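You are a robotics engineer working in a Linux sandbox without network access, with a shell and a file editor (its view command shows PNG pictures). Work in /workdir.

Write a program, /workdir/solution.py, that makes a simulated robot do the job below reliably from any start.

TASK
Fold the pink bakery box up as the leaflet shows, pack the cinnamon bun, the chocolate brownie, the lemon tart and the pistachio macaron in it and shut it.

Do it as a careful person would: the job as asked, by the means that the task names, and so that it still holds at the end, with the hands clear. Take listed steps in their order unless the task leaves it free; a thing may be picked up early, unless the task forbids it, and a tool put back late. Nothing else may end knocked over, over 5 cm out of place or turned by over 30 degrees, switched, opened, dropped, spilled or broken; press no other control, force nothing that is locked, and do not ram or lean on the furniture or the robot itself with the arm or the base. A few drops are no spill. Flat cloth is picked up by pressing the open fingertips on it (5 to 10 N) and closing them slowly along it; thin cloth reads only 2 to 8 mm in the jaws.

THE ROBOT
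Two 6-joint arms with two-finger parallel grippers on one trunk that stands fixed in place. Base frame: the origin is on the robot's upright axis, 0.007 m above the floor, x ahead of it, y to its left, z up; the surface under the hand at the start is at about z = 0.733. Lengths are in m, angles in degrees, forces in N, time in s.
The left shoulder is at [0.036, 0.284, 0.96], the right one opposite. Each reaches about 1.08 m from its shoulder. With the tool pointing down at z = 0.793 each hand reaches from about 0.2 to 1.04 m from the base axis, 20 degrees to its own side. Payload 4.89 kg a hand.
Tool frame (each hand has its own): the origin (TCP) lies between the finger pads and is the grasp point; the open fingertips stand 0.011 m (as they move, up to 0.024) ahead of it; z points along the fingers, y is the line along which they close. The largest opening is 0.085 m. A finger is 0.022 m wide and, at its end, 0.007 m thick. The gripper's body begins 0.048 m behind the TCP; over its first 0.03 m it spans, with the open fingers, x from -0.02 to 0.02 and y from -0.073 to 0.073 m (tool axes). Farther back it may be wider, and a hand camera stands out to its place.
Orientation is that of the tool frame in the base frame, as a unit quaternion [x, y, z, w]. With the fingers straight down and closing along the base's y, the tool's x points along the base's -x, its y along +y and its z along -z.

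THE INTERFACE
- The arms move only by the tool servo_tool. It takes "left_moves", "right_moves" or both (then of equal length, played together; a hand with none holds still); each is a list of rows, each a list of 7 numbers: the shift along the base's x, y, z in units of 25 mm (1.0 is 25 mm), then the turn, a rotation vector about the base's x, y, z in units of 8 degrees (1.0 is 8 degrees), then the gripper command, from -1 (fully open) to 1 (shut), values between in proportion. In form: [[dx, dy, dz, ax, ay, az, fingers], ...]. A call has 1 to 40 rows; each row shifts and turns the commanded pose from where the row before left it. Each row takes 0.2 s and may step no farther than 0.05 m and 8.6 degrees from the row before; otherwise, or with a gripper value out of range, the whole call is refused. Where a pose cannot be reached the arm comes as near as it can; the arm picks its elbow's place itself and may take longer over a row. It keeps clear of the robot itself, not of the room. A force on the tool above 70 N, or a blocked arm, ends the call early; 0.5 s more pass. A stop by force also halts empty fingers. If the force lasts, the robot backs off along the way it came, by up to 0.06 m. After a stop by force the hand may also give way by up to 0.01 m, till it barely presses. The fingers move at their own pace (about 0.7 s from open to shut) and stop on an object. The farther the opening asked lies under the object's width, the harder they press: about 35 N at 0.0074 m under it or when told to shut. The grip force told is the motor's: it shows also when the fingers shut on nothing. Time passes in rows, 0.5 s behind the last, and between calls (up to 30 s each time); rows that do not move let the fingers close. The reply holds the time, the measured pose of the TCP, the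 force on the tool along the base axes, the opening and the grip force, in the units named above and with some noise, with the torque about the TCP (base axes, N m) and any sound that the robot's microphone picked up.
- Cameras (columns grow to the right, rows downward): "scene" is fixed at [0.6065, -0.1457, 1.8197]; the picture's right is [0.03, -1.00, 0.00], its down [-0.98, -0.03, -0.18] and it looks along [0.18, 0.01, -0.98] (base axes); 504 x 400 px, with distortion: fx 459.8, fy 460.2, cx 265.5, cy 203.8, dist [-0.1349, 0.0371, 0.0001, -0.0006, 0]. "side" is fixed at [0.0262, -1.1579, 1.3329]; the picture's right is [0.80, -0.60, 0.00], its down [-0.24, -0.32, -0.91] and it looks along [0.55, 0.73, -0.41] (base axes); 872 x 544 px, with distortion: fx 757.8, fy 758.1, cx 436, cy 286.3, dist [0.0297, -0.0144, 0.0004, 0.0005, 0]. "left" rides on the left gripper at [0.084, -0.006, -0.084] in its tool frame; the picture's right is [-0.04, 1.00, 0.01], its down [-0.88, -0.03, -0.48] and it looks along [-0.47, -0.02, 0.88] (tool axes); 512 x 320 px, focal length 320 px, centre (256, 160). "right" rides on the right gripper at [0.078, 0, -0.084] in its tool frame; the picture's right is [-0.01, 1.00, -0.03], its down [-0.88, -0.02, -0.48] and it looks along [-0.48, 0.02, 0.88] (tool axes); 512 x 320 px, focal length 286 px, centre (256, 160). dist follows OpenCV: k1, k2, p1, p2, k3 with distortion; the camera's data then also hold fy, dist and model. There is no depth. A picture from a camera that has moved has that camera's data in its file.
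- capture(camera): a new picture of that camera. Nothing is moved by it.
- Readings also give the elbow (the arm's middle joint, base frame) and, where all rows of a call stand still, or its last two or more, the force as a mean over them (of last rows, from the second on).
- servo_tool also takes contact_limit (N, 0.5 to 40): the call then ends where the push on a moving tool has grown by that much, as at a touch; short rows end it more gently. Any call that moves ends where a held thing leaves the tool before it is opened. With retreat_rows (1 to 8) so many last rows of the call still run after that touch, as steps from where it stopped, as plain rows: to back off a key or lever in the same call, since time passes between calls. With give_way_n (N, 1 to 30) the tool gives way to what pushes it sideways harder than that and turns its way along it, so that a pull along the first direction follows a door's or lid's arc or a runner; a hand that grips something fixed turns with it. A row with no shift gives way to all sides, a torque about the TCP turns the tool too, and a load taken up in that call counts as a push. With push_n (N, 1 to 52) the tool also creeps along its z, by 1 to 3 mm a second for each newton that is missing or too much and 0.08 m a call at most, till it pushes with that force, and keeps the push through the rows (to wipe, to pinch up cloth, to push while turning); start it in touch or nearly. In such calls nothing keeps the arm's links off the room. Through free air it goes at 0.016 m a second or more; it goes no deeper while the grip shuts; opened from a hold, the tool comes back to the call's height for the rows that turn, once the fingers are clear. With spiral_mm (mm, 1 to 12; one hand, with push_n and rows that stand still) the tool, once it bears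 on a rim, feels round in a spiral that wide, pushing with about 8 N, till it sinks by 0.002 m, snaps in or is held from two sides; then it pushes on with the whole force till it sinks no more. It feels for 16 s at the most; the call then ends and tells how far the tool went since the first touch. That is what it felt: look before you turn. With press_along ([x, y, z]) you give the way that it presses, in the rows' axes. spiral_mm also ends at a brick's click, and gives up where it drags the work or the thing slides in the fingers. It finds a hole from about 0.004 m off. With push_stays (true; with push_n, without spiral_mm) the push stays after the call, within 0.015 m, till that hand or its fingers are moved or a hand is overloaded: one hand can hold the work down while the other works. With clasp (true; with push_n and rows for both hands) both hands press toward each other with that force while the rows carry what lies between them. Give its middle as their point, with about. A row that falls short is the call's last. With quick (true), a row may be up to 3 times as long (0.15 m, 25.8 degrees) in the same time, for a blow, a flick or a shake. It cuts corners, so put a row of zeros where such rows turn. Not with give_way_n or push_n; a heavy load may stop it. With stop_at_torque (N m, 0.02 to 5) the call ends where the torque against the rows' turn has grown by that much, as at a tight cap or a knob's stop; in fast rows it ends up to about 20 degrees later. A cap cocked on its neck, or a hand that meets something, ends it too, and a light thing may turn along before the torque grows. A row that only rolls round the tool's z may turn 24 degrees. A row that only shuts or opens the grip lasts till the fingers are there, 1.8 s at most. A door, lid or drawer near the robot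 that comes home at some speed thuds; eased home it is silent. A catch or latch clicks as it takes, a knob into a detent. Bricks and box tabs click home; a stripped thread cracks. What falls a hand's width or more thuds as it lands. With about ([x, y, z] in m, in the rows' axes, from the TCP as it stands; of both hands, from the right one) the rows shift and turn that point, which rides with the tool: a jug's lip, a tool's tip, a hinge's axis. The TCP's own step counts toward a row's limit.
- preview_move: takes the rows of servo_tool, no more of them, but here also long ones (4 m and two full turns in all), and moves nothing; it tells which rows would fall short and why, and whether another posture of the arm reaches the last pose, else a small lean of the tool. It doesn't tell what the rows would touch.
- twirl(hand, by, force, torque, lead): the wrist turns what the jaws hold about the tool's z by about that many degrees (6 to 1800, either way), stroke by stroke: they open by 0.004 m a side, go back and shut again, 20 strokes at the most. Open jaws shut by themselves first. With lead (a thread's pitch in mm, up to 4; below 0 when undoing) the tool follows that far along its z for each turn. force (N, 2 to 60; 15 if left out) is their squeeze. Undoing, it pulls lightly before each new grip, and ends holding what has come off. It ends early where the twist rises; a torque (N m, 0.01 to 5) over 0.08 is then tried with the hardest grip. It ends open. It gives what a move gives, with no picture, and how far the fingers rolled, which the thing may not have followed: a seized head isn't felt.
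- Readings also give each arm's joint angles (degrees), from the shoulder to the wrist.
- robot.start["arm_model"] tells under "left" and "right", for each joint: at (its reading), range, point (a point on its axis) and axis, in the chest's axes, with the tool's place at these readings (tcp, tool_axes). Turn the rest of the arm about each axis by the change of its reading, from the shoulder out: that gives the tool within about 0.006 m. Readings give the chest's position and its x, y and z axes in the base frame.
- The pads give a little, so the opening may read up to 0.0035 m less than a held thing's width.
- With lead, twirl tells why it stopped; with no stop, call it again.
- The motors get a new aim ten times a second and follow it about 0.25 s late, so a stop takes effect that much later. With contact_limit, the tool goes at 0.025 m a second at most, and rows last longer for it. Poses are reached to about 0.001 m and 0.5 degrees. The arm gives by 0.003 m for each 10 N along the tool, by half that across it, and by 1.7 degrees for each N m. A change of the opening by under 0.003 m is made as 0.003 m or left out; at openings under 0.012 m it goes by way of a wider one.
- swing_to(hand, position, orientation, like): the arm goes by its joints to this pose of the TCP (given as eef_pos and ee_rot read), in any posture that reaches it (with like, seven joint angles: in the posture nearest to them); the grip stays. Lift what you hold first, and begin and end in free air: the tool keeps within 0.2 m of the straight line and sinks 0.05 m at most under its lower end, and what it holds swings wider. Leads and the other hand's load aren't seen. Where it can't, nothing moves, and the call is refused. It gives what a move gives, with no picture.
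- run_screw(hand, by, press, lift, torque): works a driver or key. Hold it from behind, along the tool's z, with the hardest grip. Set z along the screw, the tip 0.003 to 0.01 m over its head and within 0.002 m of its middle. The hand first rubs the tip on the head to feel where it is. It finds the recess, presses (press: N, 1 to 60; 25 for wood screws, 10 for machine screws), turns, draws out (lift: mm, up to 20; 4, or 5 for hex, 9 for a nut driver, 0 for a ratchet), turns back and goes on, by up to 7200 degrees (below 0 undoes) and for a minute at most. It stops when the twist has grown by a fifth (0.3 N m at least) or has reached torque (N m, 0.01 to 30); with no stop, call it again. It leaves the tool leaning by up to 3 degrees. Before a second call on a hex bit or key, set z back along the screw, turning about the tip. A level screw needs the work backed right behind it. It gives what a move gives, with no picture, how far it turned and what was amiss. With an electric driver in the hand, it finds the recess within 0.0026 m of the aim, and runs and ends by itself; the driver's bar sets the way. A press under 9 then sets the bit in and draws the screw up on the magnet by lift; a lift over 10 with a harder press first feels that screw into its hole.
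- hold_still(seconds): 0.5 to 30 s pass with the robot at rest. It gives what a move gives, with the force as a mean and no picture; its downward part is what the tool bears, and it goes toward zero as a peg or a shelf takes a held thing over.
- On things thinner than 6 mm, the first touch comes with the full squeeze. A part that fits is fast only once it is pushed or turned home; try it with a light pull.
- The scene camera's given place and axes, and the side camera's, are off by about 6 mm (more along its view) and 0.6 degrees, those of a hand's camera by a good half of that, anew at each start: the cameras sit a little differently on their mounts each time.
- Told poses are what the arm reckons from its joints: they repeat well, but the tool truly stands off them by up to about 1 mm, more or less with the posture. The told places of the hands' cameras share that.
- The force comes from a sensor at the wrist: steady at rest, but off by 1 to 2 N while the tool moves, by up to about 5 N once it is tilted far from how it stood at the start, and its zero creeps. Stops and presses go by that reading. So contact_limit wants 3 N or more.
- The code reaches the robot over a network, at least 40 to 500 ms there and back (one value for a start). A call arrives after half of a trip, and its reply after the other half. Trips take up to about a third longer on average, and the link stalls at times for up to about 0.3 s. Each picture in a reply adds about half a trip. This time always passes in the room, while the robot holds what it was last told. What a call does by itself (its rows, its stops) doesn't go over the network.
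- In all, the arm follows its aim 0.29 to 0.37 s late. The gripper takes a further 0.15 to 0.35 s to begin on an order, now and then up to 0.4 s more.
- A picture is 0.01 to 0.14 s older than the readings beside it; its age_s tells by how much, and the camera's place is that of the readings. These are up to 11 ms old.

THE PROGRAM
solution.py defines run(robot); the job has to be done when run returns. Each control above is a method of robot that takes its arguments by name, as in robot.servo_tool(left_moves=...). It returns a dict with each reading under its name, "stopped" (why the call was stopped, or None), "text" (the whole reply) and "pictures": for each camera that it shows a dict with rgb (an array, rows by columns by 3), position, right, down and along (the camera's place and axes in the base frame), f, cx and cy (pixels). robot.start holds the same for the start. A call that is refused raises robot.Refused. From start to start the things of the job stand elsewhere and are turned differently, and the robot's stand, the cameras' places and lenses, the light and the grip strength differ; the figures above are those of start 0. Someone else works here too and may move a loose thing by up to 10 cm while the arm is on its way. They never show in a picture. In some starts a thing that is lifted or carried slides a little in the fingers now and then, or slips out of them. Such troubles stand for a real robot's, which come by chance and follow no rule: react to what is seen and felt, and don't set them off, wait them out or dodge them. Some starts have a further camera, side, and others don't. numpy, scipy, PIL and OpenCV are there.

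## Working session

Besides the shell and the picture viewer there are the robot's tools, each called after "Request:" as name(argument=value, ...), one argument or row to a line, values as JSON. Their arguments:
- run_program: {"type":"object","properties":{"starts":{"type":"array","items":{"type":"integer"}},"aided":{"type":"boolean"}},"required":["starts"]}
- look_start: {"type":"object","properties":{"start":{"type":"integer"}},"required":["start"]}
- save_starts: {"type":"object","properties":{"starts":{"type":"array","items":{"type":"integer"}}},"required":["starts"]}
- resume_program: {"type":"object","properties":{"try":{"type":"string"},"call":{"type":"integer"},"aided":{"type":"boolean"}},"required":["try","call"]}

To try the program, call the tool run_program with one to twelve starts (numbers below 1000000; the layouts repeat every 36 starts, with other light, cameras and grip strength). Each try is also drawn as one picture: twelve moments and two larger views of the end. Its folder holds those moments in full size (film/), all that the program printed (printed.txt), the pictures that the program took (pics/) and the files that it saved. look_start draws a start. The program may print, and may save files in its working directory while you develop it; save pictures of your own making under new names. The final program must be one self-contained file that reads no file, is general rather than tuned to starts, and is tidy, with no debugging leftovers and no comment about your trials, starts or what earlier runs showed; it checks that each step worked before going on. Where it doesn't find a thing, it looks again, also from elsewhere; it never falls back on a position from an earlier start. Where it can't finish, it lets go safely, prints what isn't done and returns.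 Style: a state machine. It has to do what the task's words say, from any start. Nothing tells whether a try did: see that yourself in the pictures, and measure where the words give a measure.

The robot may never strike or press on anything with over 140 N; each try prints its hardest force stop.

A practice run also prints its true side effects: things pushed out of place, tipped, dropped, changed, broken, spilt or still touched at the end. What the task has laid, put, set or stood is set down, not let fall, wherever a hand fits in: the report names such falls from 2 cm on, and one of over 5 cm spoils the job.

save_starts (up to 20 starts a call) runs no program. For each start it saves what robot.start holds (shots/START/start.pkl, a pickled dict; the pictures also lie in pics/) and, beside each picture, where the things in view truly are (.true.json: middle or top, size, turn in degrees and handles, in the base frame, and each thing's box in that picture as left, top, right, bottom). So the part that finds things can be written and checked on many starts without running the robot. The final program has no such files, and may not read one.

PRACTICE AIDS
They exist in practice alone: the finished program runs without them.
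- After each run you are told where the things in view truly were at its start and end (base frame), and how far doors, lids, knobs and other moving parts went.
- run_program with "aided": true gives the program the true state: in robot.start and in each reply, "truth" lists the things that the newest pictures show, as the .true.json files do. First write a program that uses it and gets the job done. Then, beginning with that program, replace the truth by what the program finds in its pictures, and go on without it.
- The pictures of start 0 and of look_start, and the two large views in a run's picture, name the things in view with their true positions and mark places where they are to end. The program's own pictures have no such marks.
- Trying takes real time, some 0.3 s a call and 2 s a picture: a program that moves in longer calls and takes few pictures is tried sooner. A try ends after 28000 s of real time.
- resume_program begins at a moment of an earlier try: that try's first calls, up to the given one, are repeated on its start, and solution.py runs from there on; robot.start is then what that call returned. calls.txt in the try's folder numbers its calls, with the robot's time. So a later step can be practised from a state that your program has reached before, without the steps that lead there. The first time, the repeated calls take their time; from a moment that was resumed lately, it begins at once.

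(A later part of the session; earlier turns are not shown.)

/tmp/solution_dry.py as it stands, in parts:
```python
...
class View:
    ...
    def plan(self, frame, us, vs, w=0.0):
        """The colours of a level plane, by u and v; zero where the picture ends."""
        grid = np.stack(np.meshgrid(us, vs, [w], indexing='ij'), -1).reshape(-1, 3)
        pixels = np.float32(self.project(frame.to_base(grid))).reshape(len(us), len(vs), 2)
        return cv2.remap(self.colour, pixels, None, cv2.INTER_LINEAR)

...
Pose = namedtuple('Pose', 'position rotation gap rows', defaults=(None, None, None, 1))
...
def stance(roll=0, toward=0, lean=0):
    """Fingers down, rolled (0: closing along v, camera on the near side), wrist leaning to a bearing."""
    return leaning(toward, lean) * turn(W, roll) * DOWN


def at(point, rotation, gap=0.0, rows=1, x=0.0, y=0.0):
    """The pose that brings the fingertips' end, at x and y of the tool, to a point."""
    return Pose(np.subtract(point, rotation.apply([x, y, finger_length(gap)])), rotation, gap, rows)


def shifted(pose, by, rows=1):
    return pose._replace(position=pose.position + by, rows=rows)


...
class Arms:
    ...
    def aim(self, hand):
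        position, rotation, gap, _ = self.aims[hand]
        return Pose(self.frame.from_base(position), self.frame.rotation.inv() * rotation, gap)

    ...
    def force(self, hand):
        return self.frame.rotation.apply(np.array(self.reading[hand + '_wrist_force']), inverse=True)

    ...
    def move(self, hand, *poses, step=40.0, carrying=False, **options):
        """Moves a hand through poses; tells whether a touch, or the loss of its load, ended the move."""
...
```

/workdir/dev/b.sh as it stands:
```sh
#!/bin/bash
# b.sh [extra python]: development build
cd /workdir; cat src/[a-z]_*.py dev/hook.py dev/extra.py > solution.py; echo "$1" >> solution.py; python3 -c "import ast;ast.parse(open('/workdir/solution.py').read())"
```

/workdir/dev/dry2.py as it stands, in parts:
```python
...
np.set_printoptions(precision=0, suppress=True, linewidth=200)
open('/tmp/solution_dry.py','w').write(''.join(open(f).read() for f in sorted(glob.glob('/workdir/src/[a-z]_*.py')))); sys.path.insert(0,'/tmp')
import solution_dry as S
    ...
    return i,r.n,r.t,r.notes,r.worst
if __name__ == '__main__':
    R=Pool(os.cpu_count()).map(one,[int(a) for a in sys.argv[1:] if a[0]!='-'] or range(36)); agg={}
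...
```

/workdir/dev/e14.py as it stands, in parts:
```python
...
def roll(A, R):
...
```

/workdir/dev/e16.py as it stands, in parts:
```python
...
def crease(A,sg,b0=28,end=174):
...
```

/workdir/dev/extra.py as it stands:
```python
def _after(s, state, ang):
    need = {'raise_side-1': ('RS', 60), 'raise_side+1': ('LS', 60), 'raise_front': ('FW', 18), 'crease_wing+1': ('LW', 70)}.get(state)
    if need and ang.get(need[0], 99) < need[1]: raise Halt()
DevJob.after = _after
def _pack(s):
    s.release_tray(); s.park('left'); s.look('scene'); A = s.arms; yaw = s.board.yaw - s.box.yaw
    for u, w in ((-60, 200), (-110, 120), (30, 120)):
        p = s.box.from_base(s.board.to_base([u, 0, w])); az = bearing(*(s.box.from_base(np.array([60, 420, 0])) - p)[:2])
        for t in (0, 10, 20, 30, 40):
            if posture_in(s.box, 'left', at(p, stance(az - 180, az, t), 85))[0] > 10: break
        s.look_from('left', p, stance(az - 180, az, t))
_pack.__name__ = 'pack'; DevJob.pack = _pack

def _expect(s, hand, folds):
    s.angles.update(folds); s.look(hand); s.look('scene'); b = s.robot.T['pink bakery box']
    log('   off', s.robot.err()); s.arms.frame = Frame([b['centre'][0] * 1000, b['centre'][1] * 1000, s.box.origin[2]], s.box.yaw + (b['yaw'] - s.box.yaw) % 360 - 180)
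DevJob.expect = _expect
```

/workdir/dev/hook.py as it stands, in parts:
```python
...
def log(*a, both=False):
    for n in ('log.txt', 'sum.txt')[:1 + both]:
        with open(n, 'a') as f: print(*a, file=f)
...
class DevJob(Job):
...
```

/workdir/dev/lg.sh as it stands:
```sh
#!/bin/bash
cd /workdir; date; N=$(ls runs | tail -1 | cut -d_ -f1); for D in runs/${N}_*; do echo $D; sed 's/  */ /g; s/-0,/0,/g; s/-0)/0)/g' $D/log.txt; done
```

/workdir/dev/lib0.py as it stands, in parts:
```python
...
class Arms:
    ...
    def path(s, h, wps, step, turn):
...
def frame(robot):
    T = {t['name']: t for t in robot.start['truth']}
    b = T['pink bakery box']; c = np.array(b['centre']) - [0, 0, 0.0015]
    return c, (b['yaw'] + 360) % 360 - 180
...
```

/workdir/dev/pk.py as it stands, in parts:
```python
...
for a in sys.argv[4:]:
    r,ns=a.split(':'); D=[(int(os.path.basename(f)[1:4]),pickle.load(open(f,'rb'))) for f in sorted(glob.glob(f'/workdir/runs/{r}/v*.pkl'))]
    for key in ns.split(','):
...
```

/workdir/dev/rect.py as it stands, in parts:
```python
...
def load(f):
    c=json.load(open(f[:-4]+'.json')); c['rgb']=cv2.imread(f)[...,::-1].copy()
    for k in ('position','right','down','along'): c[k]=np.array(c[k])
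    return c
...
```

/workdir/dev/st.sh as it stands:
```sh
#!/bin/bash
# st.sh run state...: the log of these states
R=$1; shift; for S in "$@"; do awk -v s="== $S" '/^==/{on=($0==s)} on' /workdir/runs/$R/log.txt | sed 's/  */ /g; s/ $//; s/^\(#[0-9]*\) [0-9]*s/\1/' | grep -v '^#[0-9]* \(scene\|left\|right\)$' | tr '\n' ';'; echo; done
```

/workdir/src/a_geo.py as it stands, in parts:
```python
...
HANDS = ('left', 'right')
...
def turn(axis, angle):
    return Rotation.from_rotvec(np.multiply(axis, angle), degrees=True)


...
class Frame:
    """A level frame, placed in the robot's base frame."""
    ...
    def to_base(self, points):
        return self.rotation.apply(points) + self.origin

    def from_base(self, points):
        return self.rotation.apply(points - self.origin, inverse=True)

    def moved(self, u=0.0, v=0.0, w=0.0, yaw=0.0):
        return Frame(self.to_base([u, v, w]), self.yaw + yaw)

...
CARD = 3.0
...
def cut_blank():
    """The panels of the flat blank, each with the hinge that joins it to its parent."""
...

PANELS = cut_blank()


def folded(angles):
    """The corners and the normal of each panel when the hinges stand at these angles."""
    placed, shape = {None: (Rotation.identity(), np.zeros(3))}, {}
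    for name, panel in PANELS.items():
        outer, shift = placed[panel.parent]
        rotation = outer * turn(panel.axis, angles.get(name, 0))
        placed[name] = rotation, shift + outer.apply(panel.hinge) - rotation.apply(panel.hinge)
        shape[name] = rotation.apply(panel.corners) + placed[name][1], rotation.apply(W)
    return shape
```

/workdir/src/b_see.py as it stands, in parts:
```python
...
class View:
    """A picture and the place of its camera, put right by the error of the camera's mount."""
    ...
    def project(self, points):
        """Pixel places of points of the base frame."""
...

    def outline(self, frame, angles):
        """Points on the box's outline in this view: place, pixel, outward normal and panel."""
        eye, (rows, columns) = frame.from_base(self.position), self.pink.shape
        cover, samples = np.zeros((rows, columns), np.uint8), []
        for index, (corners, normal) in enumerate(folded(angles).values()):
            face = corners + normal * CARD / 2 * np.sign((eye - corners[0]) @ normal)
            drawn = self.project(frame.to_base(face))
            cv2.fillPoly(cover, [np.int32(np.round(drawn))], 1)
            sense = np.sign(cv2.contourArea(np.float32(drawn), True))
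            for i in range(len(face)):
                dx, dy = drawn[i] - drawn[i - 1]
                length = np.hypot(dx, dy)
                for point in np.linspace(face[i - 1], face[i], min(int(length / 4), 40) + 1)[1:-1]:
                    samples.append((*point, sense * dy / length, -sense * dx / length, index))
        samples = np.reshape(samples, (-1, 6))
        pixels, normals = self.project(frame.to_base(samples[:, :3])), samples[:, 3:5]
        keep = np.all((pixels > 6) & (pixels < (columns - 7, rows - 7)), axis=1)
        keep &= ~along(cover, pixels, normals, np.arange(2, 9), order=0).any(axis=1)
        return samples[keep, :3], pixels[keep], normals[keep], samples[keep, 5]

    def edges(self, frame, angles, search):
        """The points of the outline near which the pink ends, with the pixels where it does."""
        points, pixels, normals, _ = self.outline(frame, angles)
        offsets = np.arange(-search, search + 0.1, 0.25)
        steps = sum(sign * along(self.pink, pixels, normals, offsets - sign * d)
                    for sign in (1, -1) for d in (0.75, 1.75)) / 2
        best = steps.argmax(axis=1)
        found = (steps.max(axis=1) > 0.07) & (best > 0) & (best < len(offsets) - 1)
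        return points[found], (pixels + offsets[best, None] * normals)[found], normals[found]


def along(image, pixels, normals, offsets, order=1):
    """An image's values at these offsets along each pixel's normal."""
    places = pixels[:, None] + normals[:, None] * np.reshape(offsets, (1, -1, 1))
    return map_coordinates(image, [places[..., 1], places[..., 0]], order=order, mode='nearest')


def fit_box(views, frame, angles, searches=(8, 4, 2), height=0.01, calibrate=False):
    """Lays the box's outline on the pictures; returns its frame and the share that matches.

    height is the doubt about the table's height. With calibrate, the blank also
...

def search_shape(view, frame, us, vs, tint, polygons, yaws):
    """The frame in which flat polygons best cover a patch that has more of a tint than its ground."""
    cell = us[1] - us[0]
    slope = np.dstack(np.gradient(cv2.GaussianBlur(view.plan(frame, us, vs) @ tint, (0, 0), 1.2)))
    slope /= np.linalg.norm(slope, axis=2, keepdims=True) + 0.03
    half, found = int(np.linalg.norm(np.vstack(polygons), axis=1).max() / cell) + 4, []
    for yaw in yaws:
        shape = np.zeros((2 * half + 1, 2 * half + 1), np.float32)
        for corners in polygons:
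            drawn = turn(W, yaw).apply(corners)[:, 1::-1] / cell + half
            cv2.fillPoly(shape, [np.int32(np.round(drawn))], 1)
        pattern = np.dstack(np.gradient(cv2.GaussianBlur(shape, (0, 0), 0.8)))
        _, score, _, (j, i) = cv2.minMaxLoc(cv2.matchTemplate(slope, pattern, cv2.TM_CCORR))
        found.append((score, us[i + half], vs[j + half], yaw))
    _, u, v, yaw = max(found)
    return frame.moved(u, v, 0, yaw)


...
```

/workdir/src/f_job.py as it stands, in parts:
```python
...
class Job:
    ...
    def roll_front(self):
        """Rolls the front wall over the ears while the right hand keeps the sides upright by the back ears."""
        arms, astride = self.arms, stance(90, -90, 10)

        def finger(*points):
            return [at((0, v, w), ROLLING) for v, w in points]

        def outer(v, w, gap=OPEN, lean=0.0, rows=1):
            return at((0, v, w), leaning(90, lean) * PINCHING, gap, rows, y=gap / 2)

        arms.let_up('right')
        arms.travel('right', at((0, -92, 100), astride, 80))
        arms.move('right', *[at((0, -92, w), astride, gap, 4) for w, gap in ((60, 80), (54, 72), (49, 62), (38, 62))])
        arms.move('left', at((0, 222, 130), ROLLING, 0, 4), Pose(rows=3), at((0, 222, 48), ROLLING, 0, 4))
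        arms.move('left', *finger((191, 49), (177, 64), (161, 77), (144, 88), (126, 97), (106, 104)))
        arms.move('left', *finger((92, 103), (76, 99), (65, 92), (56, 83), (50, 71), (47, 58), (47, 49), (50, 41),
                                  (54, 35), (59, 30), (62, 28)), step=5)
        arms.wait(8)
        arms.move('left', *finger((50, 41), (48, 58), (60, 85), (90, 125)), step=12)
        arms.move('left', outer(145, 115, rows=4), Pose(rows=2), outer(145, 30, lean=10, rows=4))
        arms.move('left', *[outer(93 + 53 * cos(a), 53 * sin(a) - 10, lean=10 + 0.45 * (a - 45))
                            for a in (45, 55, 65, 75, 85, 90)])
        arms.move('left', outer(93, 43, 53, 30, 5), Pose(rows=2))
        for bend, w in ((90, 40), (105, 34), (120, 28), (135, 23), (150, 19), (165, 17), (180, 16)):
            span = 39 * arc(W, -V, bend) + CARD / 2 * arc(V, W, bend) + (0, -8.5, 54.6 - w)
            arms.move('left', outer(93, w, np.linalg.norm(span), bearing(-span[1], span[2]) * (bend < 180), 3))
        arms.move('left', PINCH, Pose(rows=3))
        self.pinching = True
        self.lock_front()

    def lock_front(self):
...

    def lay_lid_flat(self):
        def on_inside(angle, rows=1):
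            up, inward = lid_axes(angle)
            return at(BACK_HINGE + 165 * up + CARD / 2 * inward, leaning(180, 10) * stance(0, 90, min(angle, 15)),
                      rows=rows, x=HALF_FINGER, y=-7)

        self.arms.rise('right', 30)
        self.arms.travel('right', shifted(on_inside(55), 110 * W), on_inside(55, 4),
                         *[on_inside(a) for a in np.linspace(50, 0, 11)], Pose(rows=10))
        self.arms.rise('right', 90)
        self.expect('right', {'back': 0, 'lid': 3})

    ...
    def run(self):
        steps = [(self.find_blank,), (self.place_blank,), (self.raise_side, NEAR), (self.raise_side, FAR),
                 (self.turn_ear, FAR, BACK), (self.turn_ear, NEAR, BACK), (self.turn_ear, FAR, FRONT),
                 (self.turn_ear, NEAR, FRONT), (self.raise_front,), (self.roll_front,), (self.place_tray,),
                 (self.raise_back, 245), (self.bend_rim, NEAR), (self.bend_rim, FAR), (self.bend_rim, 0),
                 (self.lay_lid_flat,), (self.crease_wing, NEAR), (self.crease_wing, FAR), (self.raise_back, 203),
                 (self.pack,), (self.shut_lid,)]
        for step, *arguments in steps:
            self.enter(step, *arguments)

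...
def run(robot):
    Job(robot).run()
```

```bash
cd /workdir; python3 - <<'E'
s=open('src/f_job.py').read()
s=s.replace("""        self.pinching = True
        self.lock_front()
""","""        self.pinching = True
""")
s=s.replace("(self.roll_front,), (self.place_tray,),","(self.roll_front,), (self.lock_front,), (self.place_tray,),")
open('src/f_job.py','w').write(s)
E
cat > dev/x1.py <<'E'
RESUME=('041_start2',133); UNTIL='place_tray'
def lock_front(self):
        arms, rotation = self.arms, stance(90, -90, 35)
        arms.move('right', shifted(arms.aim('right'), 70 * W, 5))
        arms.move('right', at((40, -20, 110), rotation, 0, 5),
                  *[at((64, v, w), rotation, rows=3) for v, w in ((25, 85), (94.5, 85), (94.5, 64))])
        clicked = False
        for _ in range(10):
            arms.move('right', shifted(arms.aim('right'), -3.5 * W, 2))
            if 'click' in arms.reading['text'] or arms.force('right')[2] > 52: break
            if arms.force('right')[2] > 15:
                arms.move('left', Pose(gap=12), Pose(rows=2)); log(arms.force('right'))
                if 'click' in arms.reading['text']: break
                arms.move('left', Pose(gap=5), Pose(rows=2)); log(arms.force('right'))
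                if 'click' in arms.reading['text']: break
        arms.move('right', at((64, 94.5, 85), rotation, rows=3))
DevJob.lock_front = lock_front
E
dev/b.sh "$(cat dev/x1.py)"; sed -n '1,2p;20,24p' runs/041_start2/calls.txt | cut -c1-100; wc -l runs/041_start2/calls.txt
```

```text
1 1.4 s servo_tool
2 3.8 s servo_tool
20 41.2 s capture
21 45.2 s servo_tool
22 45.6 s capture
23 49.2 s servo_tool
24 49.5 s capture
163 runs/041_start2/calls.txt
```

Request:
resume_program(
  try="041_start2",
  call=133,
  aided=true,
)

```text
start 2: the program ran to its end; ended at 417 s after 30 calls; force stops 0; side effects: bakebox front is still touched; picture: runs/042_start2/film.png
truly, at the start (base frame, m): pink bakery box middle [0.803, -0.132, 0.732], turned -157.0 degrees; cinnamon bun middle [0.731, 0.122, 0.755], turned 11.0 degrees; pink bakery box inside top [0.804, -0.133, 0.733], turned -157.0 degrees; chocolate brownie middle [0.799, 0.188, 0.754], turned 69.0 degrees; lemon tart middle [0.864, 0.175, 0.753], turned -107.0 degrees; pistachio macaron middle [0.938, 0.202, 0.754], turned -80.0 degrees; pink bakery box right front ear middle [0.653, -0.068, 0.732], turned to -0.0 degrees (shut 90.0, open 0.0); pink bakery box right side middle [0.699, -0.176, 0.732], turned to 0.0 degrees (shut 90.0, open 0.0); pink bakery box right back ear middle [0.745, -0.284, 0.732], turned to 0.0 degrees (shut 90.0, open 0.0); walnut serving board middle [0.832, 0.181, 0.736], turned -78.0 degrees; pink bakery box inner wall middle [0.734, 0.032, 0.732], turned to -0.0 degrees (shut 90.0, open 0.0); pink bakery box front wall middle [0.757, -0.023, 0.732], turned to -0.0 degrees (shut 90.0, open 0.0); pink bakery box wall top middle [0.745, 0.005, 0.732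], turned to -0.0 degrees (shut 90.0, open 0.0); pink bakery box back wall middle [0.85, -0.24, 0.732], turned to -0.0 degrees (shut 90.0, open 0.0); pink bakery box right lid wing middle [0.801, -0.388, 0.732], turned to 0.0 degrees (shut 90.0, open 0.0)
truly, at the end (base frame, m): pink bakery box middle [0.763, -0.177, 0.732], turned -157.0 degrees; cinnamon bun middle [0.731, 0.122, 0.755], turned 11.0 degrees; chocolate brownie middle [0.799, 0.188, 0.754], turned 69.0 degrees; lemon tart middle [0.864, 0.175, 0.753], turned -107.0 degrees; pistachio macaron middle [0.938, 0.202, 0.754], turned -80.0 degrees; pink bakery box inner wall middle [0.73, -0.099, 0.76], turned to 98.3 degrees (shut 90.0, open 0.0); pink bakery box front wall middle [0.728, -0.092, 0.758], turned to 89.5 degrees (shut 90.0, open 0.0); pink bakery box wall top middle [0.729, -0.096, 0.785], turned to 80.8 degrees (shut 90.0, open 0.0); pink bakery box right front ear middle [0.676, -0.118, 0.759], turned to 89.6 degrees (shut 90.0, open 0.0); pink bakery box left front ear middle [0.781, -0.074, 0.758], turned to 89.6 degrees (shut 90.0, open 0.0); pink bakery box left side middle [0.843, -0.144, 0.758], turned to 90.7 degrees (shut 90.0, open 0.0); pink bakery box right side middle [0.683, -0.211, 0.758], turned to 88.8 degrees (shut 90.0, open 0.0); pink bakery box right back ear middle [0.744, -0.282, 0.759], turned to 86.6 degrees (shut 90.0, open 0.0); pink bakery box left back ear middle [0.85, -0.238, 0.758], turned to 86.4 degrees (shut 90.0, open 0.0); pink bakery box back wall middle [0.808, -0.286, 0.732], turned to -0.0 degrees (shut 90.0, open 0.0); walnut serving board middle [0.832, 0.181, 0.736], turned -78.0 degrees
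truly, parts that move: pink bakery box right front ear turns from 90 (shut) to 0 (open) degrees: -0 at the start, -0 to 90 on the way, 89.6 at the end; pink bakery box right side turns from 90 (shut) to 0 (open) degrees: 0 at the start, 0 to 92 on the way, 88.8 at the end; pink bakery box right back ear turns from 90 (shut) to 0 (open) degrees: 0 at the start, 0 to 91.3 on the way, 86.6 at the end; pink bakery box inner wall turns from 90 (shut) to 0 (open) degrees: -0 at the start, -0 to 115.1 on the way, 98.3 at the end; pink bakery box front wall turns from 90 (shut) to 0 (open) degrees: -0 at the start, -0 to 90.3 on the way, 89.5 at the end; pink bakery box wall top turns from 90 (shut) to 0 (open) degrees: -0 at the start, -0.3 to 80.8 on the way, 80.8 at the end; pink bakery box back wall turns from 90 (shut) to 0 (open) degrees: -0 at the start, -0.6 to 0.9 on the way, -0 at the end; pink bakery box right lid wing turns from 90 (shut) to 0 (open) degrees: 0 at the start, 0 to 0 on the way, 0 at the end
```

```bash
cd /workdir; dev/lg.sh | tail -n +18 | tr '\n' ';'
```

```text
#147 387s L(0,71,42) F(0,-1,2) g50/1 IW67 FW80 WT52;#148 388s L(0,71,36) F(2,-1,5) g44/1 IW80 WT49; stop: stopped in row 3 (left hand): the held thing left the tool; the commanded pose is now the measured one;#149 390s L(-1,72,32) F(1,-2,1) g38/2 STOP [0,-4,1 0 0] IW94 FW84 WT44;#150 393s L(0,75,25) F(1,-1,1) g38/0 [0,-3,1 0 0] IW91 FW86 WT53 LBE89;#151 394s L(0,79,20) F(0,-2,2) g30/0 [0,-2,1 0 0] RBE88 IW96 FW88 WT59 LBE88;#152 396s L(1,83,17) F(1,-1,2) g20/2 [0,0,1 0 0] IW104 WT62;#153 398s L(0,88,16) F(1,-1,1) g10/1 IW114 FW90 WT65;#154 401s L(0,89,16) F(1,-2,0) g9/18 ;roll_front#133 RFE90 RS92 IW115 FW90 WT65 LS92 LFE90;== lock_front;#155 402s R(0,-92,110) F(0,-1,0) g62/0 RBE87;#156 406s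 R(64,95,65) F(-2,-2,5) g0/29 ;#157 408s R(64,93,64) F(-2,-2,10) g0/29 ;#158 409s R(65,93,63) F(-3,-4,16) g0/29 ;#159 410s L(0,88,16) F(0,-2,0) g13/1 [-1,1,1 0 0] IW106 WT70;[-1.8 -3.6 14.6];#160 412s L(0,89,16) F(-1,2,2) g9/19 [0,1,1 0 0] IW110;[-1.4 -5.3 14.4];#161 414s R(65,92,62) F(-2,-4,21) g0/29 ;#162 415s L(0,89,16) F(0,-1,0) g12/0 heard: click, click RS89 IW98 WT81;[-1.2 -4.5 18.5];#163 417s R(64,95,84) F(-1,-2,0) g0/29 [1,2,1 1 0] ;lock_front#154 [1,2,1 1 0] RS89 IW98 WT81;
```

```bash
cd /workdir; python3 dev/pk.py a 4 0.7 038_start5:raise_side-1,raise_side+1,turn_ear+1-1@right,turn_ear-1-1@right,turn_ear+1+1@right,turn_ear-1+1@left,raise_front,roll_front@right,bend_rim+1@right 038_start10:raise_back+203,shut_lid
```

```text
(no output)
```

View /workdir/v/a.png

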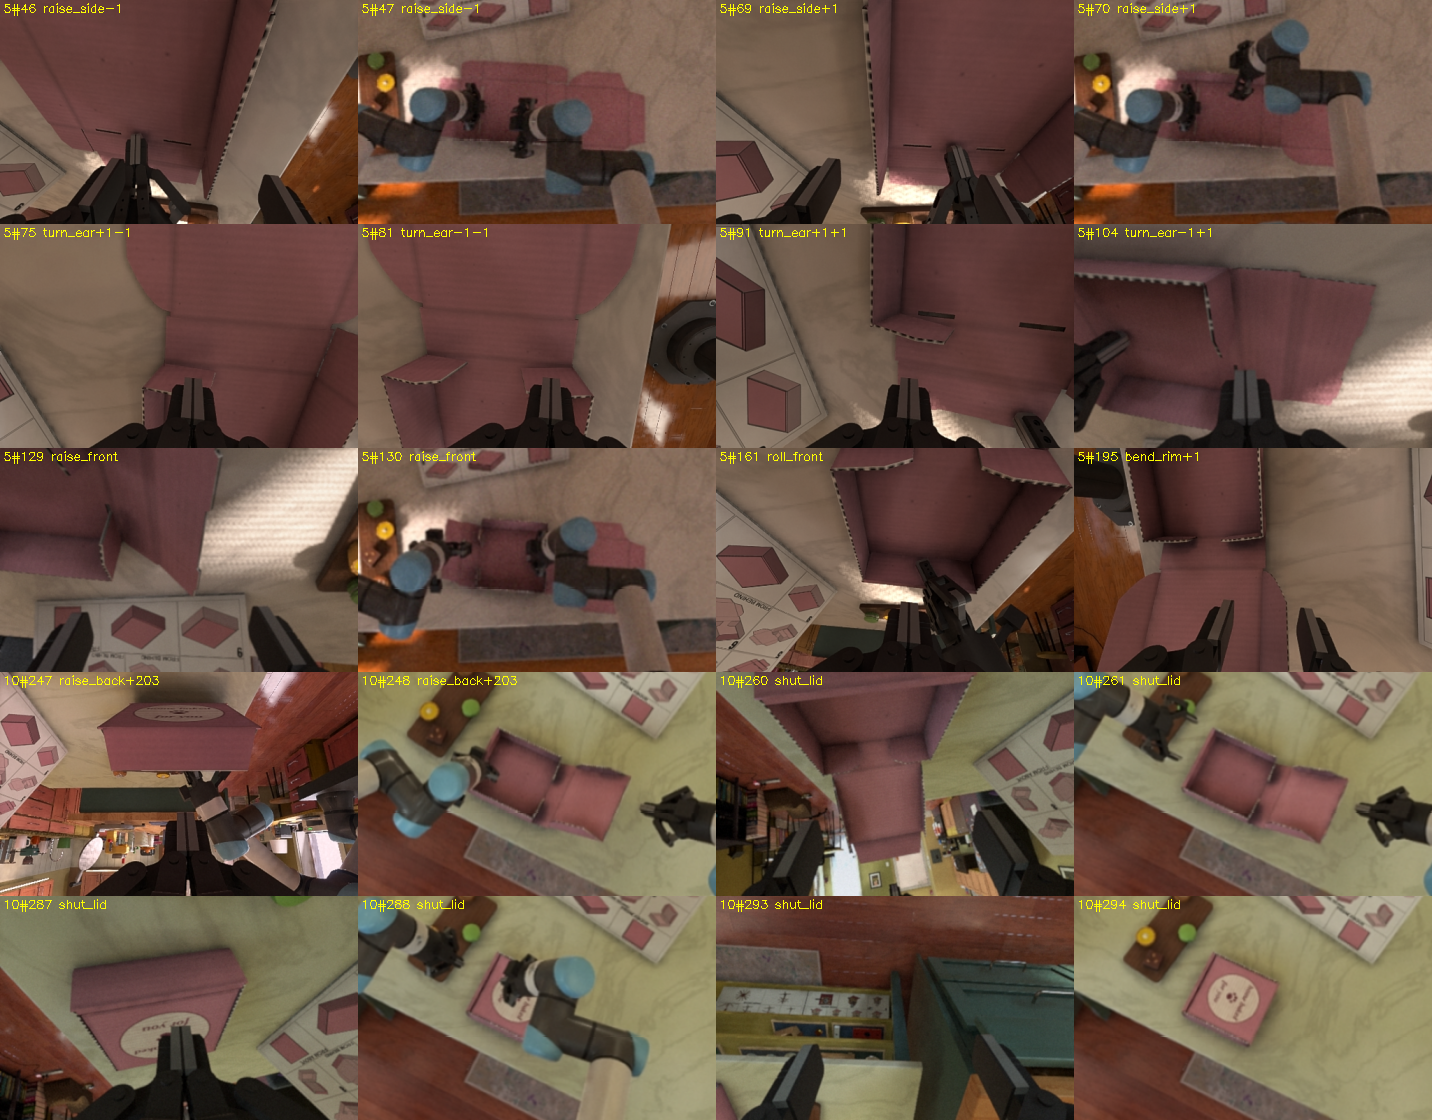

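```bash
cd /workdir; cp -r src /tmp/src_old; python3 - <<'E'
s=open('src/a_geo.py').read()
a=s.index("PANELS = cut_blank()")
s=s[:a]+'''PANELS = cut_blank()
Rims = namedtuple('Rims', 'panel point outward cut')


def trace_rims():
    """Points along the edges of the flat panels; those that are on no crease are on a cut."""
    rims = []
    for index, (name, panel) in enumerate(PANELS.items()):
        creases = [other for other in PANELS.values() if other is panel or other.parent == name]
        for start, end in zip(np.roll(panel.corners, 1, axis=0), panel.corners):
            length = np.linalg.norm(end - start)
            outward = np.cross(end - start, W) / length
            outward *= np.sign(outward @ (start - panel.corners.mean(axis=0)))
            for point in np.linspace(start, end, int(length / 3) + 1)[1:-1]:
                cut = all(np.linalg.norm(np.cross(point - crease.hinge, crease.axis)) > 3 for crease in creases)
                rims.append((index, point, outward, cut))
    return Rims(*map(np.array, zip(*rims)))


RIMS = trace_rims()


def folded(angles):
    """Each panel's transform from the flat blank when the hinges stand at these angles."""
    placed = {None: np.eye(4)}
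    for name, panel in PANELS.items():
        bend = np.eye(4)
        bend[:3, :3] = turn(panel.axis, angles.get(name, 0)).as_matrix()
        bend[:3, 3] = panel.hinge - bend[:3, :3] @ panel.hinge
        placed[name] = placed[panel.parent] @ bend
    return np.array([placed[name] for name in PANELS])


def transform(matrices, points):
    return np.einsum('...ij,...j', matrices[..., :3, :3], points) + matrices[..., :3, 3]


def first_hit(shape, eye, points):
    """The share of its way at which each ray from the eye to a point meets the folded card, if it does."""
    hits = np.full(len(points), np.inf)
    for matrix, panel in zip(np.linalg.inv(shape), PANELS.values()):
        start, ends = transform(matrix, eye), transform(matrix, points)
        share = (CARD / 2 - start[2]) / (ends[:, 2] - start[2] + 1e-9)
        offsets = (start + share[:, None] * (ends - start))[:, None] - panel.corners
        turns = np.cross(offsets, np.roll(offsets, 1, axis=1))[..., 2]
        inside = (turns.min(axis=1) * turns.max(axis=1) > 0) & (share > 0)
        hits[inside] = np.minimum(hits, share)[inside]
    return hits


'''
open('src/a_geo.py','w').write(s)
s=open('src/b_see.py').read()
a=s.index("    def outline(self, frame, angles):")
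b=s.index("def search_shape")
s=s[:a]+'''    def outline(self, frame, angles):
        """The rims at which the pink should end in this view: the box's silhouette and the cuts that show."""
        eye, shape = frame.from_base(self.position), folded(angles)
        placed = shape[RIMS.panel]
        facing = np.sign(transform(np.linalg.inv(shape), eye)[RIMS.panel, 2:] - CARD / 2)
        flat = RIMS.point + CARD / 2 * facing * W
        points = transform(placed, flat)
        outward, through = (transform(placed, flat + step) - points for step in (RIMS.outward, -facing * W))
        aside = np.cross(np.cross(outward, through), points - eye)
        aside *= (np.sign(np.sum(aside * outward, axis=1)) / np.linalg.norm(aside, axis=1))[:, None]
        pixels = self.project(frame.to_base(points))
        normals = self.project(frame.to_base(points + aside)) - pixels
        scale = np.linalg.norm(normals, axis=1, keepdims=True) + 1e-6
        keep = RIMS.cut & (CARD * np.sum(scale * aside * through, axis=1) > 2.5) & (first_hit(shape, eye, points) > 0.97)
        keep &= first_hit(shape, eye, points + 5 * outward) > 1.03
        keep |= np.all([np.isinf(first_hit(shape, eye, points + aside * step / scale)) for step in (2, 5, 8)], axis=0)
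        keep &= np.all((pixels > 6) & (pixels < np.flip(self.pink.shape) - 7), axis=1)
        keep &= np.arange(len(keep)) % np.ceil(1 / scale[:, 0]) == 0
        return RIMS.panel[keep], flat[keep], pixels[keep], (normals / scale)[keep]

    def edges(self, frame, angles, search):
        """The outline, moved to where the pink ends within so many mm; without a normal where it doesn't."""
        panels, flat, pixels, normals = self.outline(frame, angles)
        reach = 1.5 + search * self.picture['f'] / max(np.linalg.norm(self.position - frame.origin), 200)
        offsets = np.arange(-reach, reach, 0.25)
        steps = sum(sign * along(self.pink, pixels, normals, offsets - sign * d)
                    for sign in (1, -1) for d in (0.75, 1.75)) / 2
        best = (steps * (1 - 0.4 * abs(offsets) / reach)).argmax(axis=1)
        found = (steps.max(axis=1) > 0.07) & (best > 0) & (best < len(offsets) - 1)
        return panels, flat, pixels + offsets[best, None] * normals, normals * found[:, None]


def along(image, pixels, normals, offsets):
    """An image's values at these offsets along each pixel's normal."""
    places = pixels[:, None] + normals[:, None] * np.reshape(offsets, (1, -1, 1))
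    return map_coordinates(image, [places[..., 1], places[..., 0]], order=1, mode='nearest')


Fit = namedtuple('Fit', 'frame angles share rims')


def fit_box(views, frame, angles, searches=(10, 5, 2, 1), height=0.01, calibrate=False):
    """Lays the box's outline on the pictures by its place and the angles of its bent hinges.

    Also tells the share of the outline that matches, and at how many points each panel does.
    height is the doubt about the table's height. With calibrate, the blank also serves as
    a target from which the errors of the cameras' mounts are found.
    """
    mounts, expected = views[0].mounts, np.array(list(angles.values()), float)
    cameras = sorted({view.camera for view in views}) if calibrate else []
    doubts = np.concatenate([(100, 100, height, 30), np.full(len(angles), 2)] + [
        np.array([3, 3, 6, 0.35, 0.35, 0.35]) * (1 if camera in HANDS else 2) for camera in cameras])

    def unpack(x):
        place, bends, errors = np.split(x, (4, 4 + len(angles)))
        mounts.update(zip(cameras, errors.reshape(-1, 6).copy()))
        return frame.moved(*place), dict(zip(angles, expected + bends))

    def misses(x, matches):
        place, bends = unpack(x)
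        shape = folded(bends)
        return np.concatenate([
            np.sum((view.project(place.to_base(transform(shape[panels], flat))) - pixels) * normals, axis=1)
            for view, (panels, flat, pixels, normals) in zip(views, matches)])

    def costs(x, matches, scale):
        miss = misses(x, matches)
        return np.r_[miss / np.hypot(1, miss / scale), x / doubts]

    x = np.concatenate([np.zeros(4 + len(angles))] + [mounts[camera] for camera in cameras])
    for search in searches:
        matches = [view.edges(*unpack(x), search) for view in views]
        x = least_squares(costs, x + 1e-3, args=(matches, 0.5 + search / 2), method='lm', max_nfev=20 * len(x)).x
    panels, _, _, normals = map(np.concatenate, zip(*matches))
    close = (abs(misses(x, matches)) < 1.5) & normals.any(axis=1)
    return Fit(*unpack(x), close.sum() / max(len(close), 50),
               {name: close[panels == index] for index, name in enumerate(PANELS)})


'''+s[b:]
open('src/b_see.py','w').write(s)
E
cat > dev/t4.py <<'E'
"""fit on saved check pictures: t4.py runglob [state..] ; draws with -d"""
import sys,pickle,glob,os,time,numpy as np,cv2
from multiprocessing import Pool
open('/tmp/sol_t4.py','w').write(''.join(open(f).read() for f in sorted(glob.glob('/workdir/src/[a-z]_*.py')))); sys.path.insert(0,'/tmp')
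import sol_t4 as S
N={('side',-1):'RS',('side',1):'LS',('ear',-1,1):'RFE',('ear',1,1):'LFE',('ear',-1,-1):'RBE',('ear',1,-1):'LBE','front':'FW','top':'WT','inner':'IW','back':'BW','lid':'LID','flap':'FLAP',('wing',-1):'RW',('wing',1):'LW','base':'base'}
W={'raise_side-1':'RS','raise_side+1':'LS','turn_ear+1-1':'LBE','turn_ear-1-1':'RBE','turn_ear+1+1':'LFE','turn_ear-1+1':'RFE','raise_front':'FW WT IW','roll_front':'FW','lock_front':'FW','raise_back+245':'BW LID FLAP RW LW','raise_back+203':'BW LID FLAP RW LW','bend_rim-1':'RW','bend_rim+1':'LW','bend_rim+0':'FLAP','lay_lid_flat':'BW FLAP','crease_wing-1':'RW','crease_wing+1':'LW','shut_lid':'BW LID'}
fm=lambda x:','.join(f'{v:.0f}' for v in np.round(x)+0.)
def groups(run):
    D=[(int(os.path.basename(f)[1:4]),pickle.load(open(f,'rb'))) for f in sorted(glob.glob(run+'/v*.pkl'))]
    return [(a,b) for (i,a),(j,b) in zip(D,D[1:]) if j==i+1 and b['camera']=='scene' and a['camera']!='scene']
def draw(v,f):
    im=np.array(v.picture['rgb'])[...,::-1].copy(); p,fl,px,n=v.outline(f.frame,f.angles); q=v.edges(f.frame,f.angles,1)
    for a,b,m in zip(px,q[2],q[3]): cv2.circle(im,tuple(int(round(t)) for t in a),1,(0,255,0) if m.any() and np.linalg.norm(a-b)<1.5 else (0,0,255),-1)
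    return im
def one(run):
    out={}
    for a,b in groups(run):
        st=a['state']
        if st not in W or (states and st not in states): continue
        V=[S.View(d['camera'],d['picture'],a['mounts']) for d in (a,b)]; t=time.time(); f=S.fit_box(V,S.Frame(*a['box']),a['angles']); B=b['T']['pink bakery box']
        s=f"{run.split('start')[1]}:[{fm(f.frame.from_base(np.array(B['centre'])*1000)[:2])},{(B['yaw']-f.frame.yaw)%360-180:.0f}]{f.share*100:.0f}% ".replace('-0]','0]')
        for k,n in N.items():
            if n in W[st].split(): s+=f"{n[0] if ' ' in W[st] else ''}{f.angles.get(k,0):.0f}/{b['ang'].get(n,0):.0f}({f.rims[k].sum()}/{len(f.rims[k])})"
        out.setdefault(st,[]).append((s,draw(V[0],f)))
    return out
states=[a for a in sys.argv[2:] if a!='-d']
if __name__=='__main__':
    R=Pool(2).map(one,sorted(glob.glob('/workdir/runs/'+sys.argv[1]))); ims=[]
    for st in W:
        L=[x for r in R for x in r.get(st,[])]; ims+=[cv2.resize(x[1],None,fx=.75,fy=.75,interpolation=cv2.INTER_AREA) for x in L]
        if L: print(st,' '.join(x[0] for x in L))
    if '-d' in sys.argv:
        while len(ims)%4: ims.append(ims[0]*0)
        cv2.imwrite('/workdir/v/a.png',np.vstack([np.hstack(ims[i:i+4]) for i in range(0,len(ims),4)]))
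E
export OMP_NUM_THREADS=1; time python3 dev/t4.py '038_*'
```

```text
raise_side-1 10:[2,-1,0]84% 77/79(70/75) 2:[-1,0,1]84% 78/80(65/76) 21:[1,-2,0]73% 78/80(67/75) 24:[1,-1,0]77% 79/79(63/70) 28:[1,-1,0]78% 79/79(72/77) 5:[0,0,0]84% 77/80(72/76)
raise_side+1 10:[0,-1,0]78% 81/80(69/75) 2:[0,0,0]80% 81/80(64/76) 21:[1,-3,-1]74% 80/80(72/75) 24:[1,-1,0]72% 80/81(62/69) 28:[1,1,0]80% 81/80(68/74) 5:[1,1,0]76% 81/81(68/71)
turn_ear+1-1 10:[2,-2,0]76% 85/86(28/36) 2:[0,0,0]75% 84/86(26/36) 21:[2,-2,-1]71% 85/86(27/36) 24:[1,-1,0]72% 85/87(27/36) 28:[2,-1,0]75% 83/86(30/36) 5:[0,-2,0]69% 84/86(28/36)
turn_ear-1-1 10:[1,-2,0]75% 83/87(24/36) 2:[0,0,0]74% 83/87(24/38) 21:[1,-2,0]66% 85/87(26/36) 24:[0,-1,0]74% 84/86(24/34) 28:[0,0,0]73% 83/87(28/36) 5:[-1,0,0]76% 83/87(25/36)
turn_ear+1+1 10:[1,-2,0]78% 87/87(20/21) 2:[0,0,0]70% 85/85(19/21) 21:[1,-2,0]66% 87/86(30/33) 24:[0,-2,0]68% 85/85(32/33) 28:[1,-1,0]67% 86/85(27/32) 5:[2,-1,0]75% 87/85(17/20)
turn_ear-1+1 10:[1,-2,0]58% 89/85(14/23) 2:[0,-2,0]60% 88/86(17/21) 21:[0,-2,0]63% 89/86(7/19) 24:[1,-2,0]71% 86/84(15/20) 28:[1,0,0]60% 87/86(18/24) 5:[0,-1,0]65% 88/86(15/23)
raise_front 10:[0,0,0]80% F32/31(26/26)W11/12(2/2)I0/1(67/90) 2:[0,0,0]67% F32/18(11/25)W6/23(1/2)I0/7(52/96) 21:[-1,1,0]80% F33/32(26/26)W9/11(2/2)I0/1(64/92) 24:[1,0,0]85% F33/31(24/25)W10/12(2/2)I0/1(78/98) 28:[1,0,-1]74% F33/21(13/25)W7/24(1/2)I0/2(42/85) 5:[-1,1,0]80% F32/32(24/24)W9/9(2/2)I0/1(67/92)
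roll_front 10:[2,-2,1]72% 87/90(26/54) 2:[1,0,0]76% 88/90(34/55) 21:[2,-1,0]68% 87/90(55/83) 24:[-3,1,0]67% 86/90(47/88) 28:[1,0,0]67% 88/90(35/56) 5:[2,1,0]80% 88/90(29/53)
raise_back+245 10:[1,-4,0]88% B36/0(16/38)L8/18(52/56)F0/1(76/80)R0/0(63/76)L0/0(76/76) 2:[-1,-2,0]78% B36/-0(12/38)L8/18(29/53)F0/1(77/83)R0/0(70/73)L0/0(65/71) 21:[3,-6,-1]61% B35/0(9/38)L6/18(130/134)F0/1(54/137)R0/0(27/80)L0/0(26/76) 24:[-2,2,1]81% B27/-0(11/18)L3/9(4/7)F0/1(19/24)R0/0(21/30)L0/0(11/21) 28:[1,-3,0]79% B36/-0(11/37)L7/18(41/58)F0/1(73/78)R0/0(75/77)L0/0(70/76) 5:[1,-4,0]86% B34/-0(14/37)L10/18(48/53)F0/1(76/76)R0/0(71/73)L0/0(66/69)
raise_back+203 10:[1,-3,0]75% B40/-0(48/55)L6/20(72/151)F44/48(48/97)R96/96(62/64)L99/99(65/67) 2:[-3,-4,1]62% B34/-0(13/38)L12/19(83/157)F46/48(70/95)R97/41(2/60)L99/100(58/60) 21:[2,-1,-1]71% B41/-0(43/54)L4/20(105/159)F45/48(96/101)R97/96(69/69)L97/98(49/67) 5:[1,-2,0]72% B35/-0(19/37)L10/19(102/140)F47/51(91/97)R97/41(42/60)L99/98(55/59)
bend_rim-1 10:[-1,-1,0]94% 48/44(54/65) 2:[-1,-2,0]82% 45/41(55/59) 21:[0,-1,-1]80% 53/51(36/57) 24:[0,1,1]57% 45/0(22/64) 28:[0,-1,0]80% 48/48(47/65) 5:[-1,-2,1]90% 45/41(46/60)
bend_rim+1 10:[-1,1,0]79% 44/43(44/64) 2:[1,-2,-1]56% 48/50(36/60) 21:[0,0,0]78% 53/53(40/56) 24:[-2,0,0]55% 44/0(11/64) 28:[-1,0,0]81% 43/41(60/66) 5:[-2,-2,0]84% 42/42(44/60)
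bend_rim+0 10:[1,-1,-1]67% 50/48(92/93) 2:[4,-3,0]50% 49/48(89/96) 21:[4,-2,-1]58% 50/48(84/96) 24:[0,-2,2]18% 46/1(3/85) 28:[2,4,-1]35% 47/49(22/96) 5:[1,-3,0]70% 51/51(96/97)
lay_lid_flat 10:[2,-2,-1]83% B0/0(26/26)F50/48(81/90) 2:[-4,-3,1]75% B-1/-0(10/26)F46/48(96/97) 21:[4,-1,-1]72% B1/0(26/27)F50/48(64/87) 24:[-3,-2,1]56% B1/-0(26/26)F44/1(29/71) 28:[0,0,0]76% B-0/-0(25/25)F51/48(69/89) 5:[1,-1,0]70% B0/-0(25/29)F52/51(72/96)
crease_wing-1 10:[1,-3,1]78% 96/97(90/100) 2:[-3,-2,1]44% 97/41(6/114) 21:[2,-3,0]74% 96/96(107/111) 24:[-5,-3,1]40% 97/0(1/89) 28:[0,-1,1]73% 94/94(100/107) 5:[0,-1,0]51% 97/41(2/110)
crease_wing+1 10:[2,-1,0]78% 98/99(95/102) 2:[1,1,0]62% 99/100(105/116) 21:[2,-1,-1]84% 97/98(112/112) 24:[-3,3,1]36% 97/0(4/91) 28:[1,-2,0]52% 96/40(6/108) 5:[2,0,1]70% 98/99(112/116)
shut_lid 10:[1,-4,0]99% B35/37(10/10)L8/6(85/85) 10:[1,-3,0]77% B85/90(18/55)L95/93(116/158) 10:[2,1,0]100% B87/90(24/24)L90/93(37/37) 2:[-1,-4,0]71% B34/38(10/10)L11/6(56/100) 2:[0,9,0]30% B95/90(2/59)L96/58(3/47) 2:[-6,-2,-1]51% B89/81(0/30)L94/58(9/19) 21:[1,-6,0]90% B34/36(9/10)L7/5(69/78) 21:[1,-3,0]85% B85/90(28/56)L95/93(124/156) 21:[3,-6,-1]100% B81/90(26/26)L92/93(37/37) 5:[2,-6,0]80% B35/38(9/9)L9/6(44/85) 5:[1,106,-1]29% B88/64(13/54)L92/49(50/161) 5:[1,1,0]68% B87/64(1/19)L91/49(19/37)
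real	0m32.056s
user	0m59.025s
sys	0m0.354s
```

```bash
cd /workdir; export OMP_NUM_THREADS=1; python3 dev/t4.py '038_start2[148]' bend_rim-1 bend_rim+0 turn_ear-1+1 roll_front -d >/dev/null; dev/st.sh 038_start28 bend_rim+1
```

```text
== bend_rim+1;#201 L(1,88,15) F(-1,2,13) g10/30 [0,0,-1 0 0];#202 R(131,-171,165) F(0,1,-1) g59/0;#203 R(132,-251,88) F(0,3,0) g59/0;#204 R(118,-244,100) F(0,3,-1) g20/0; stop: stopped in row 8 (right hand): the held thing left the tool; the commanded pose is now the measured one;#205 R(95,-225,131) F(0,3,0) g10/9 STOP [-2,0,-1 -2 0] LW56;#206 R(95,-225,131) F(0,3,0) g10/9;#207 R(74,-224,132) F(2,2,2) g9/8 [-3,0,0 -2 0] LID6 LW83;#208 R(93,-229,124) F(-1,3,0) g44/0 [-2,0,-1 -1 0] LW41;#209 R(93,-131,181) F(0,1,0) g44/0 [-2,0,0 -1 0];#210 right [-2,-1,-1 -1 0];#211 scene [-2,0,-1 -1 0]; off [-2,0,-1 -1 0];bend_rim+1#200 LW41;
```

View /workdir/v/a.png

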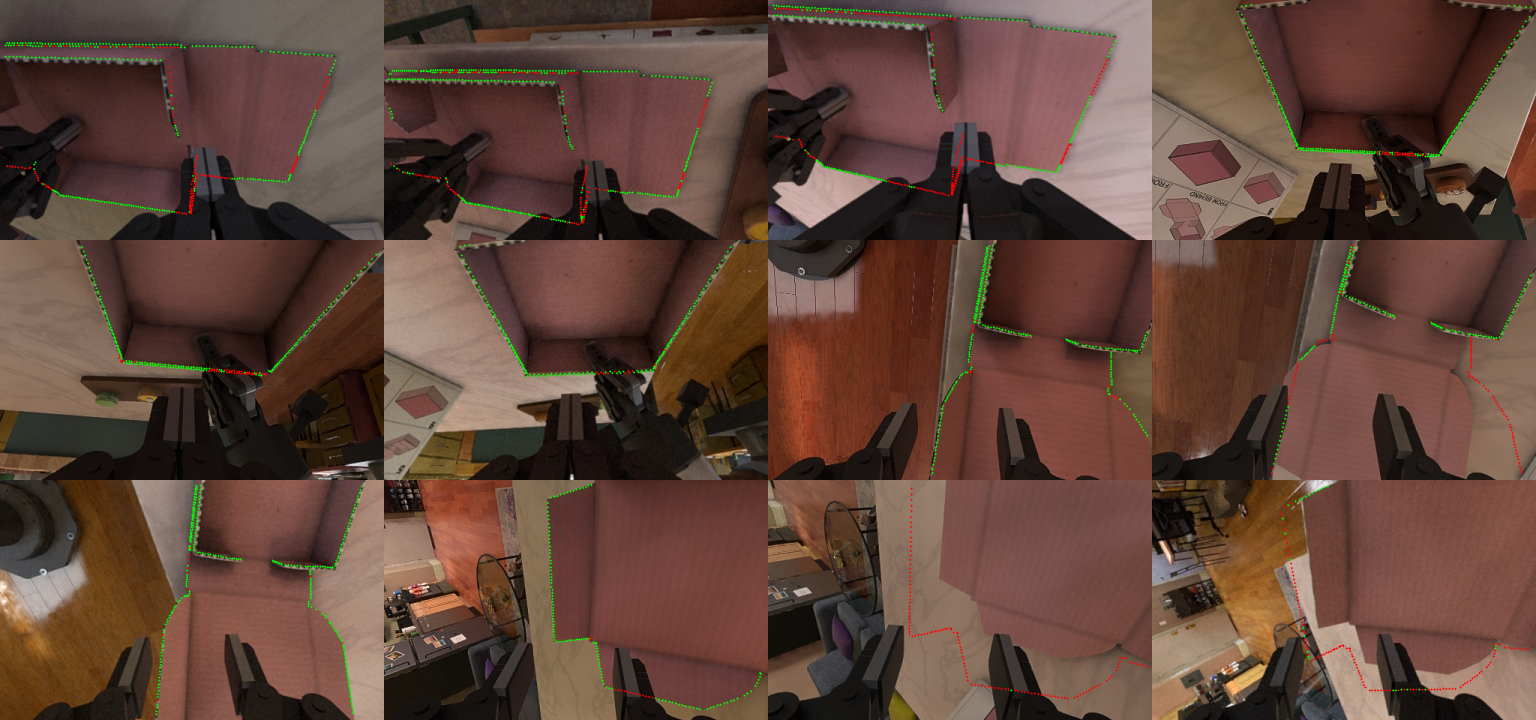

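```bash
cd /workdir; python3 dev/pk.py a 4 0.7 038_start2:pack 038_start5:pack 038_start10:pack 038_start21:pack
cat > dev/t5.py <<'E'
import sys,pickle,glob,numpy as np,cv2
open('/tmp/sol_t5.py','w').write(''.join(open(f).read() for f in sorted(glob.glob('/workdir/src/[a-z]_*.py')))); sys.path.insert(0,'/tmp')
import sol_t5 as S
E=pickle.load(open('/workdir/dev/edges.pkl','rb')); ims=[]
for i in range(36):
    st=pickle.load(open(f'/workdir/shots/{i}/start.pkl','rb')); v=S.View('scene',st['pictures']['scene'],{'scene':np.zeros(6)})
    ims.append(np.uint8(np.clip(np.exp(v.plan(S.Frame(*E[i][2]),np.arange(-180,180,1.6),np.arange(-100,100,1.6),15))-12,0,255))[...,::-1])
cv2.imwrite('/workdir/v/b.png',np.vstack([np.hstack(ims[i:i+12]) for i in range(0,36,12)]))
E
python3 dev/t5.py
```

```text
(no output)
```

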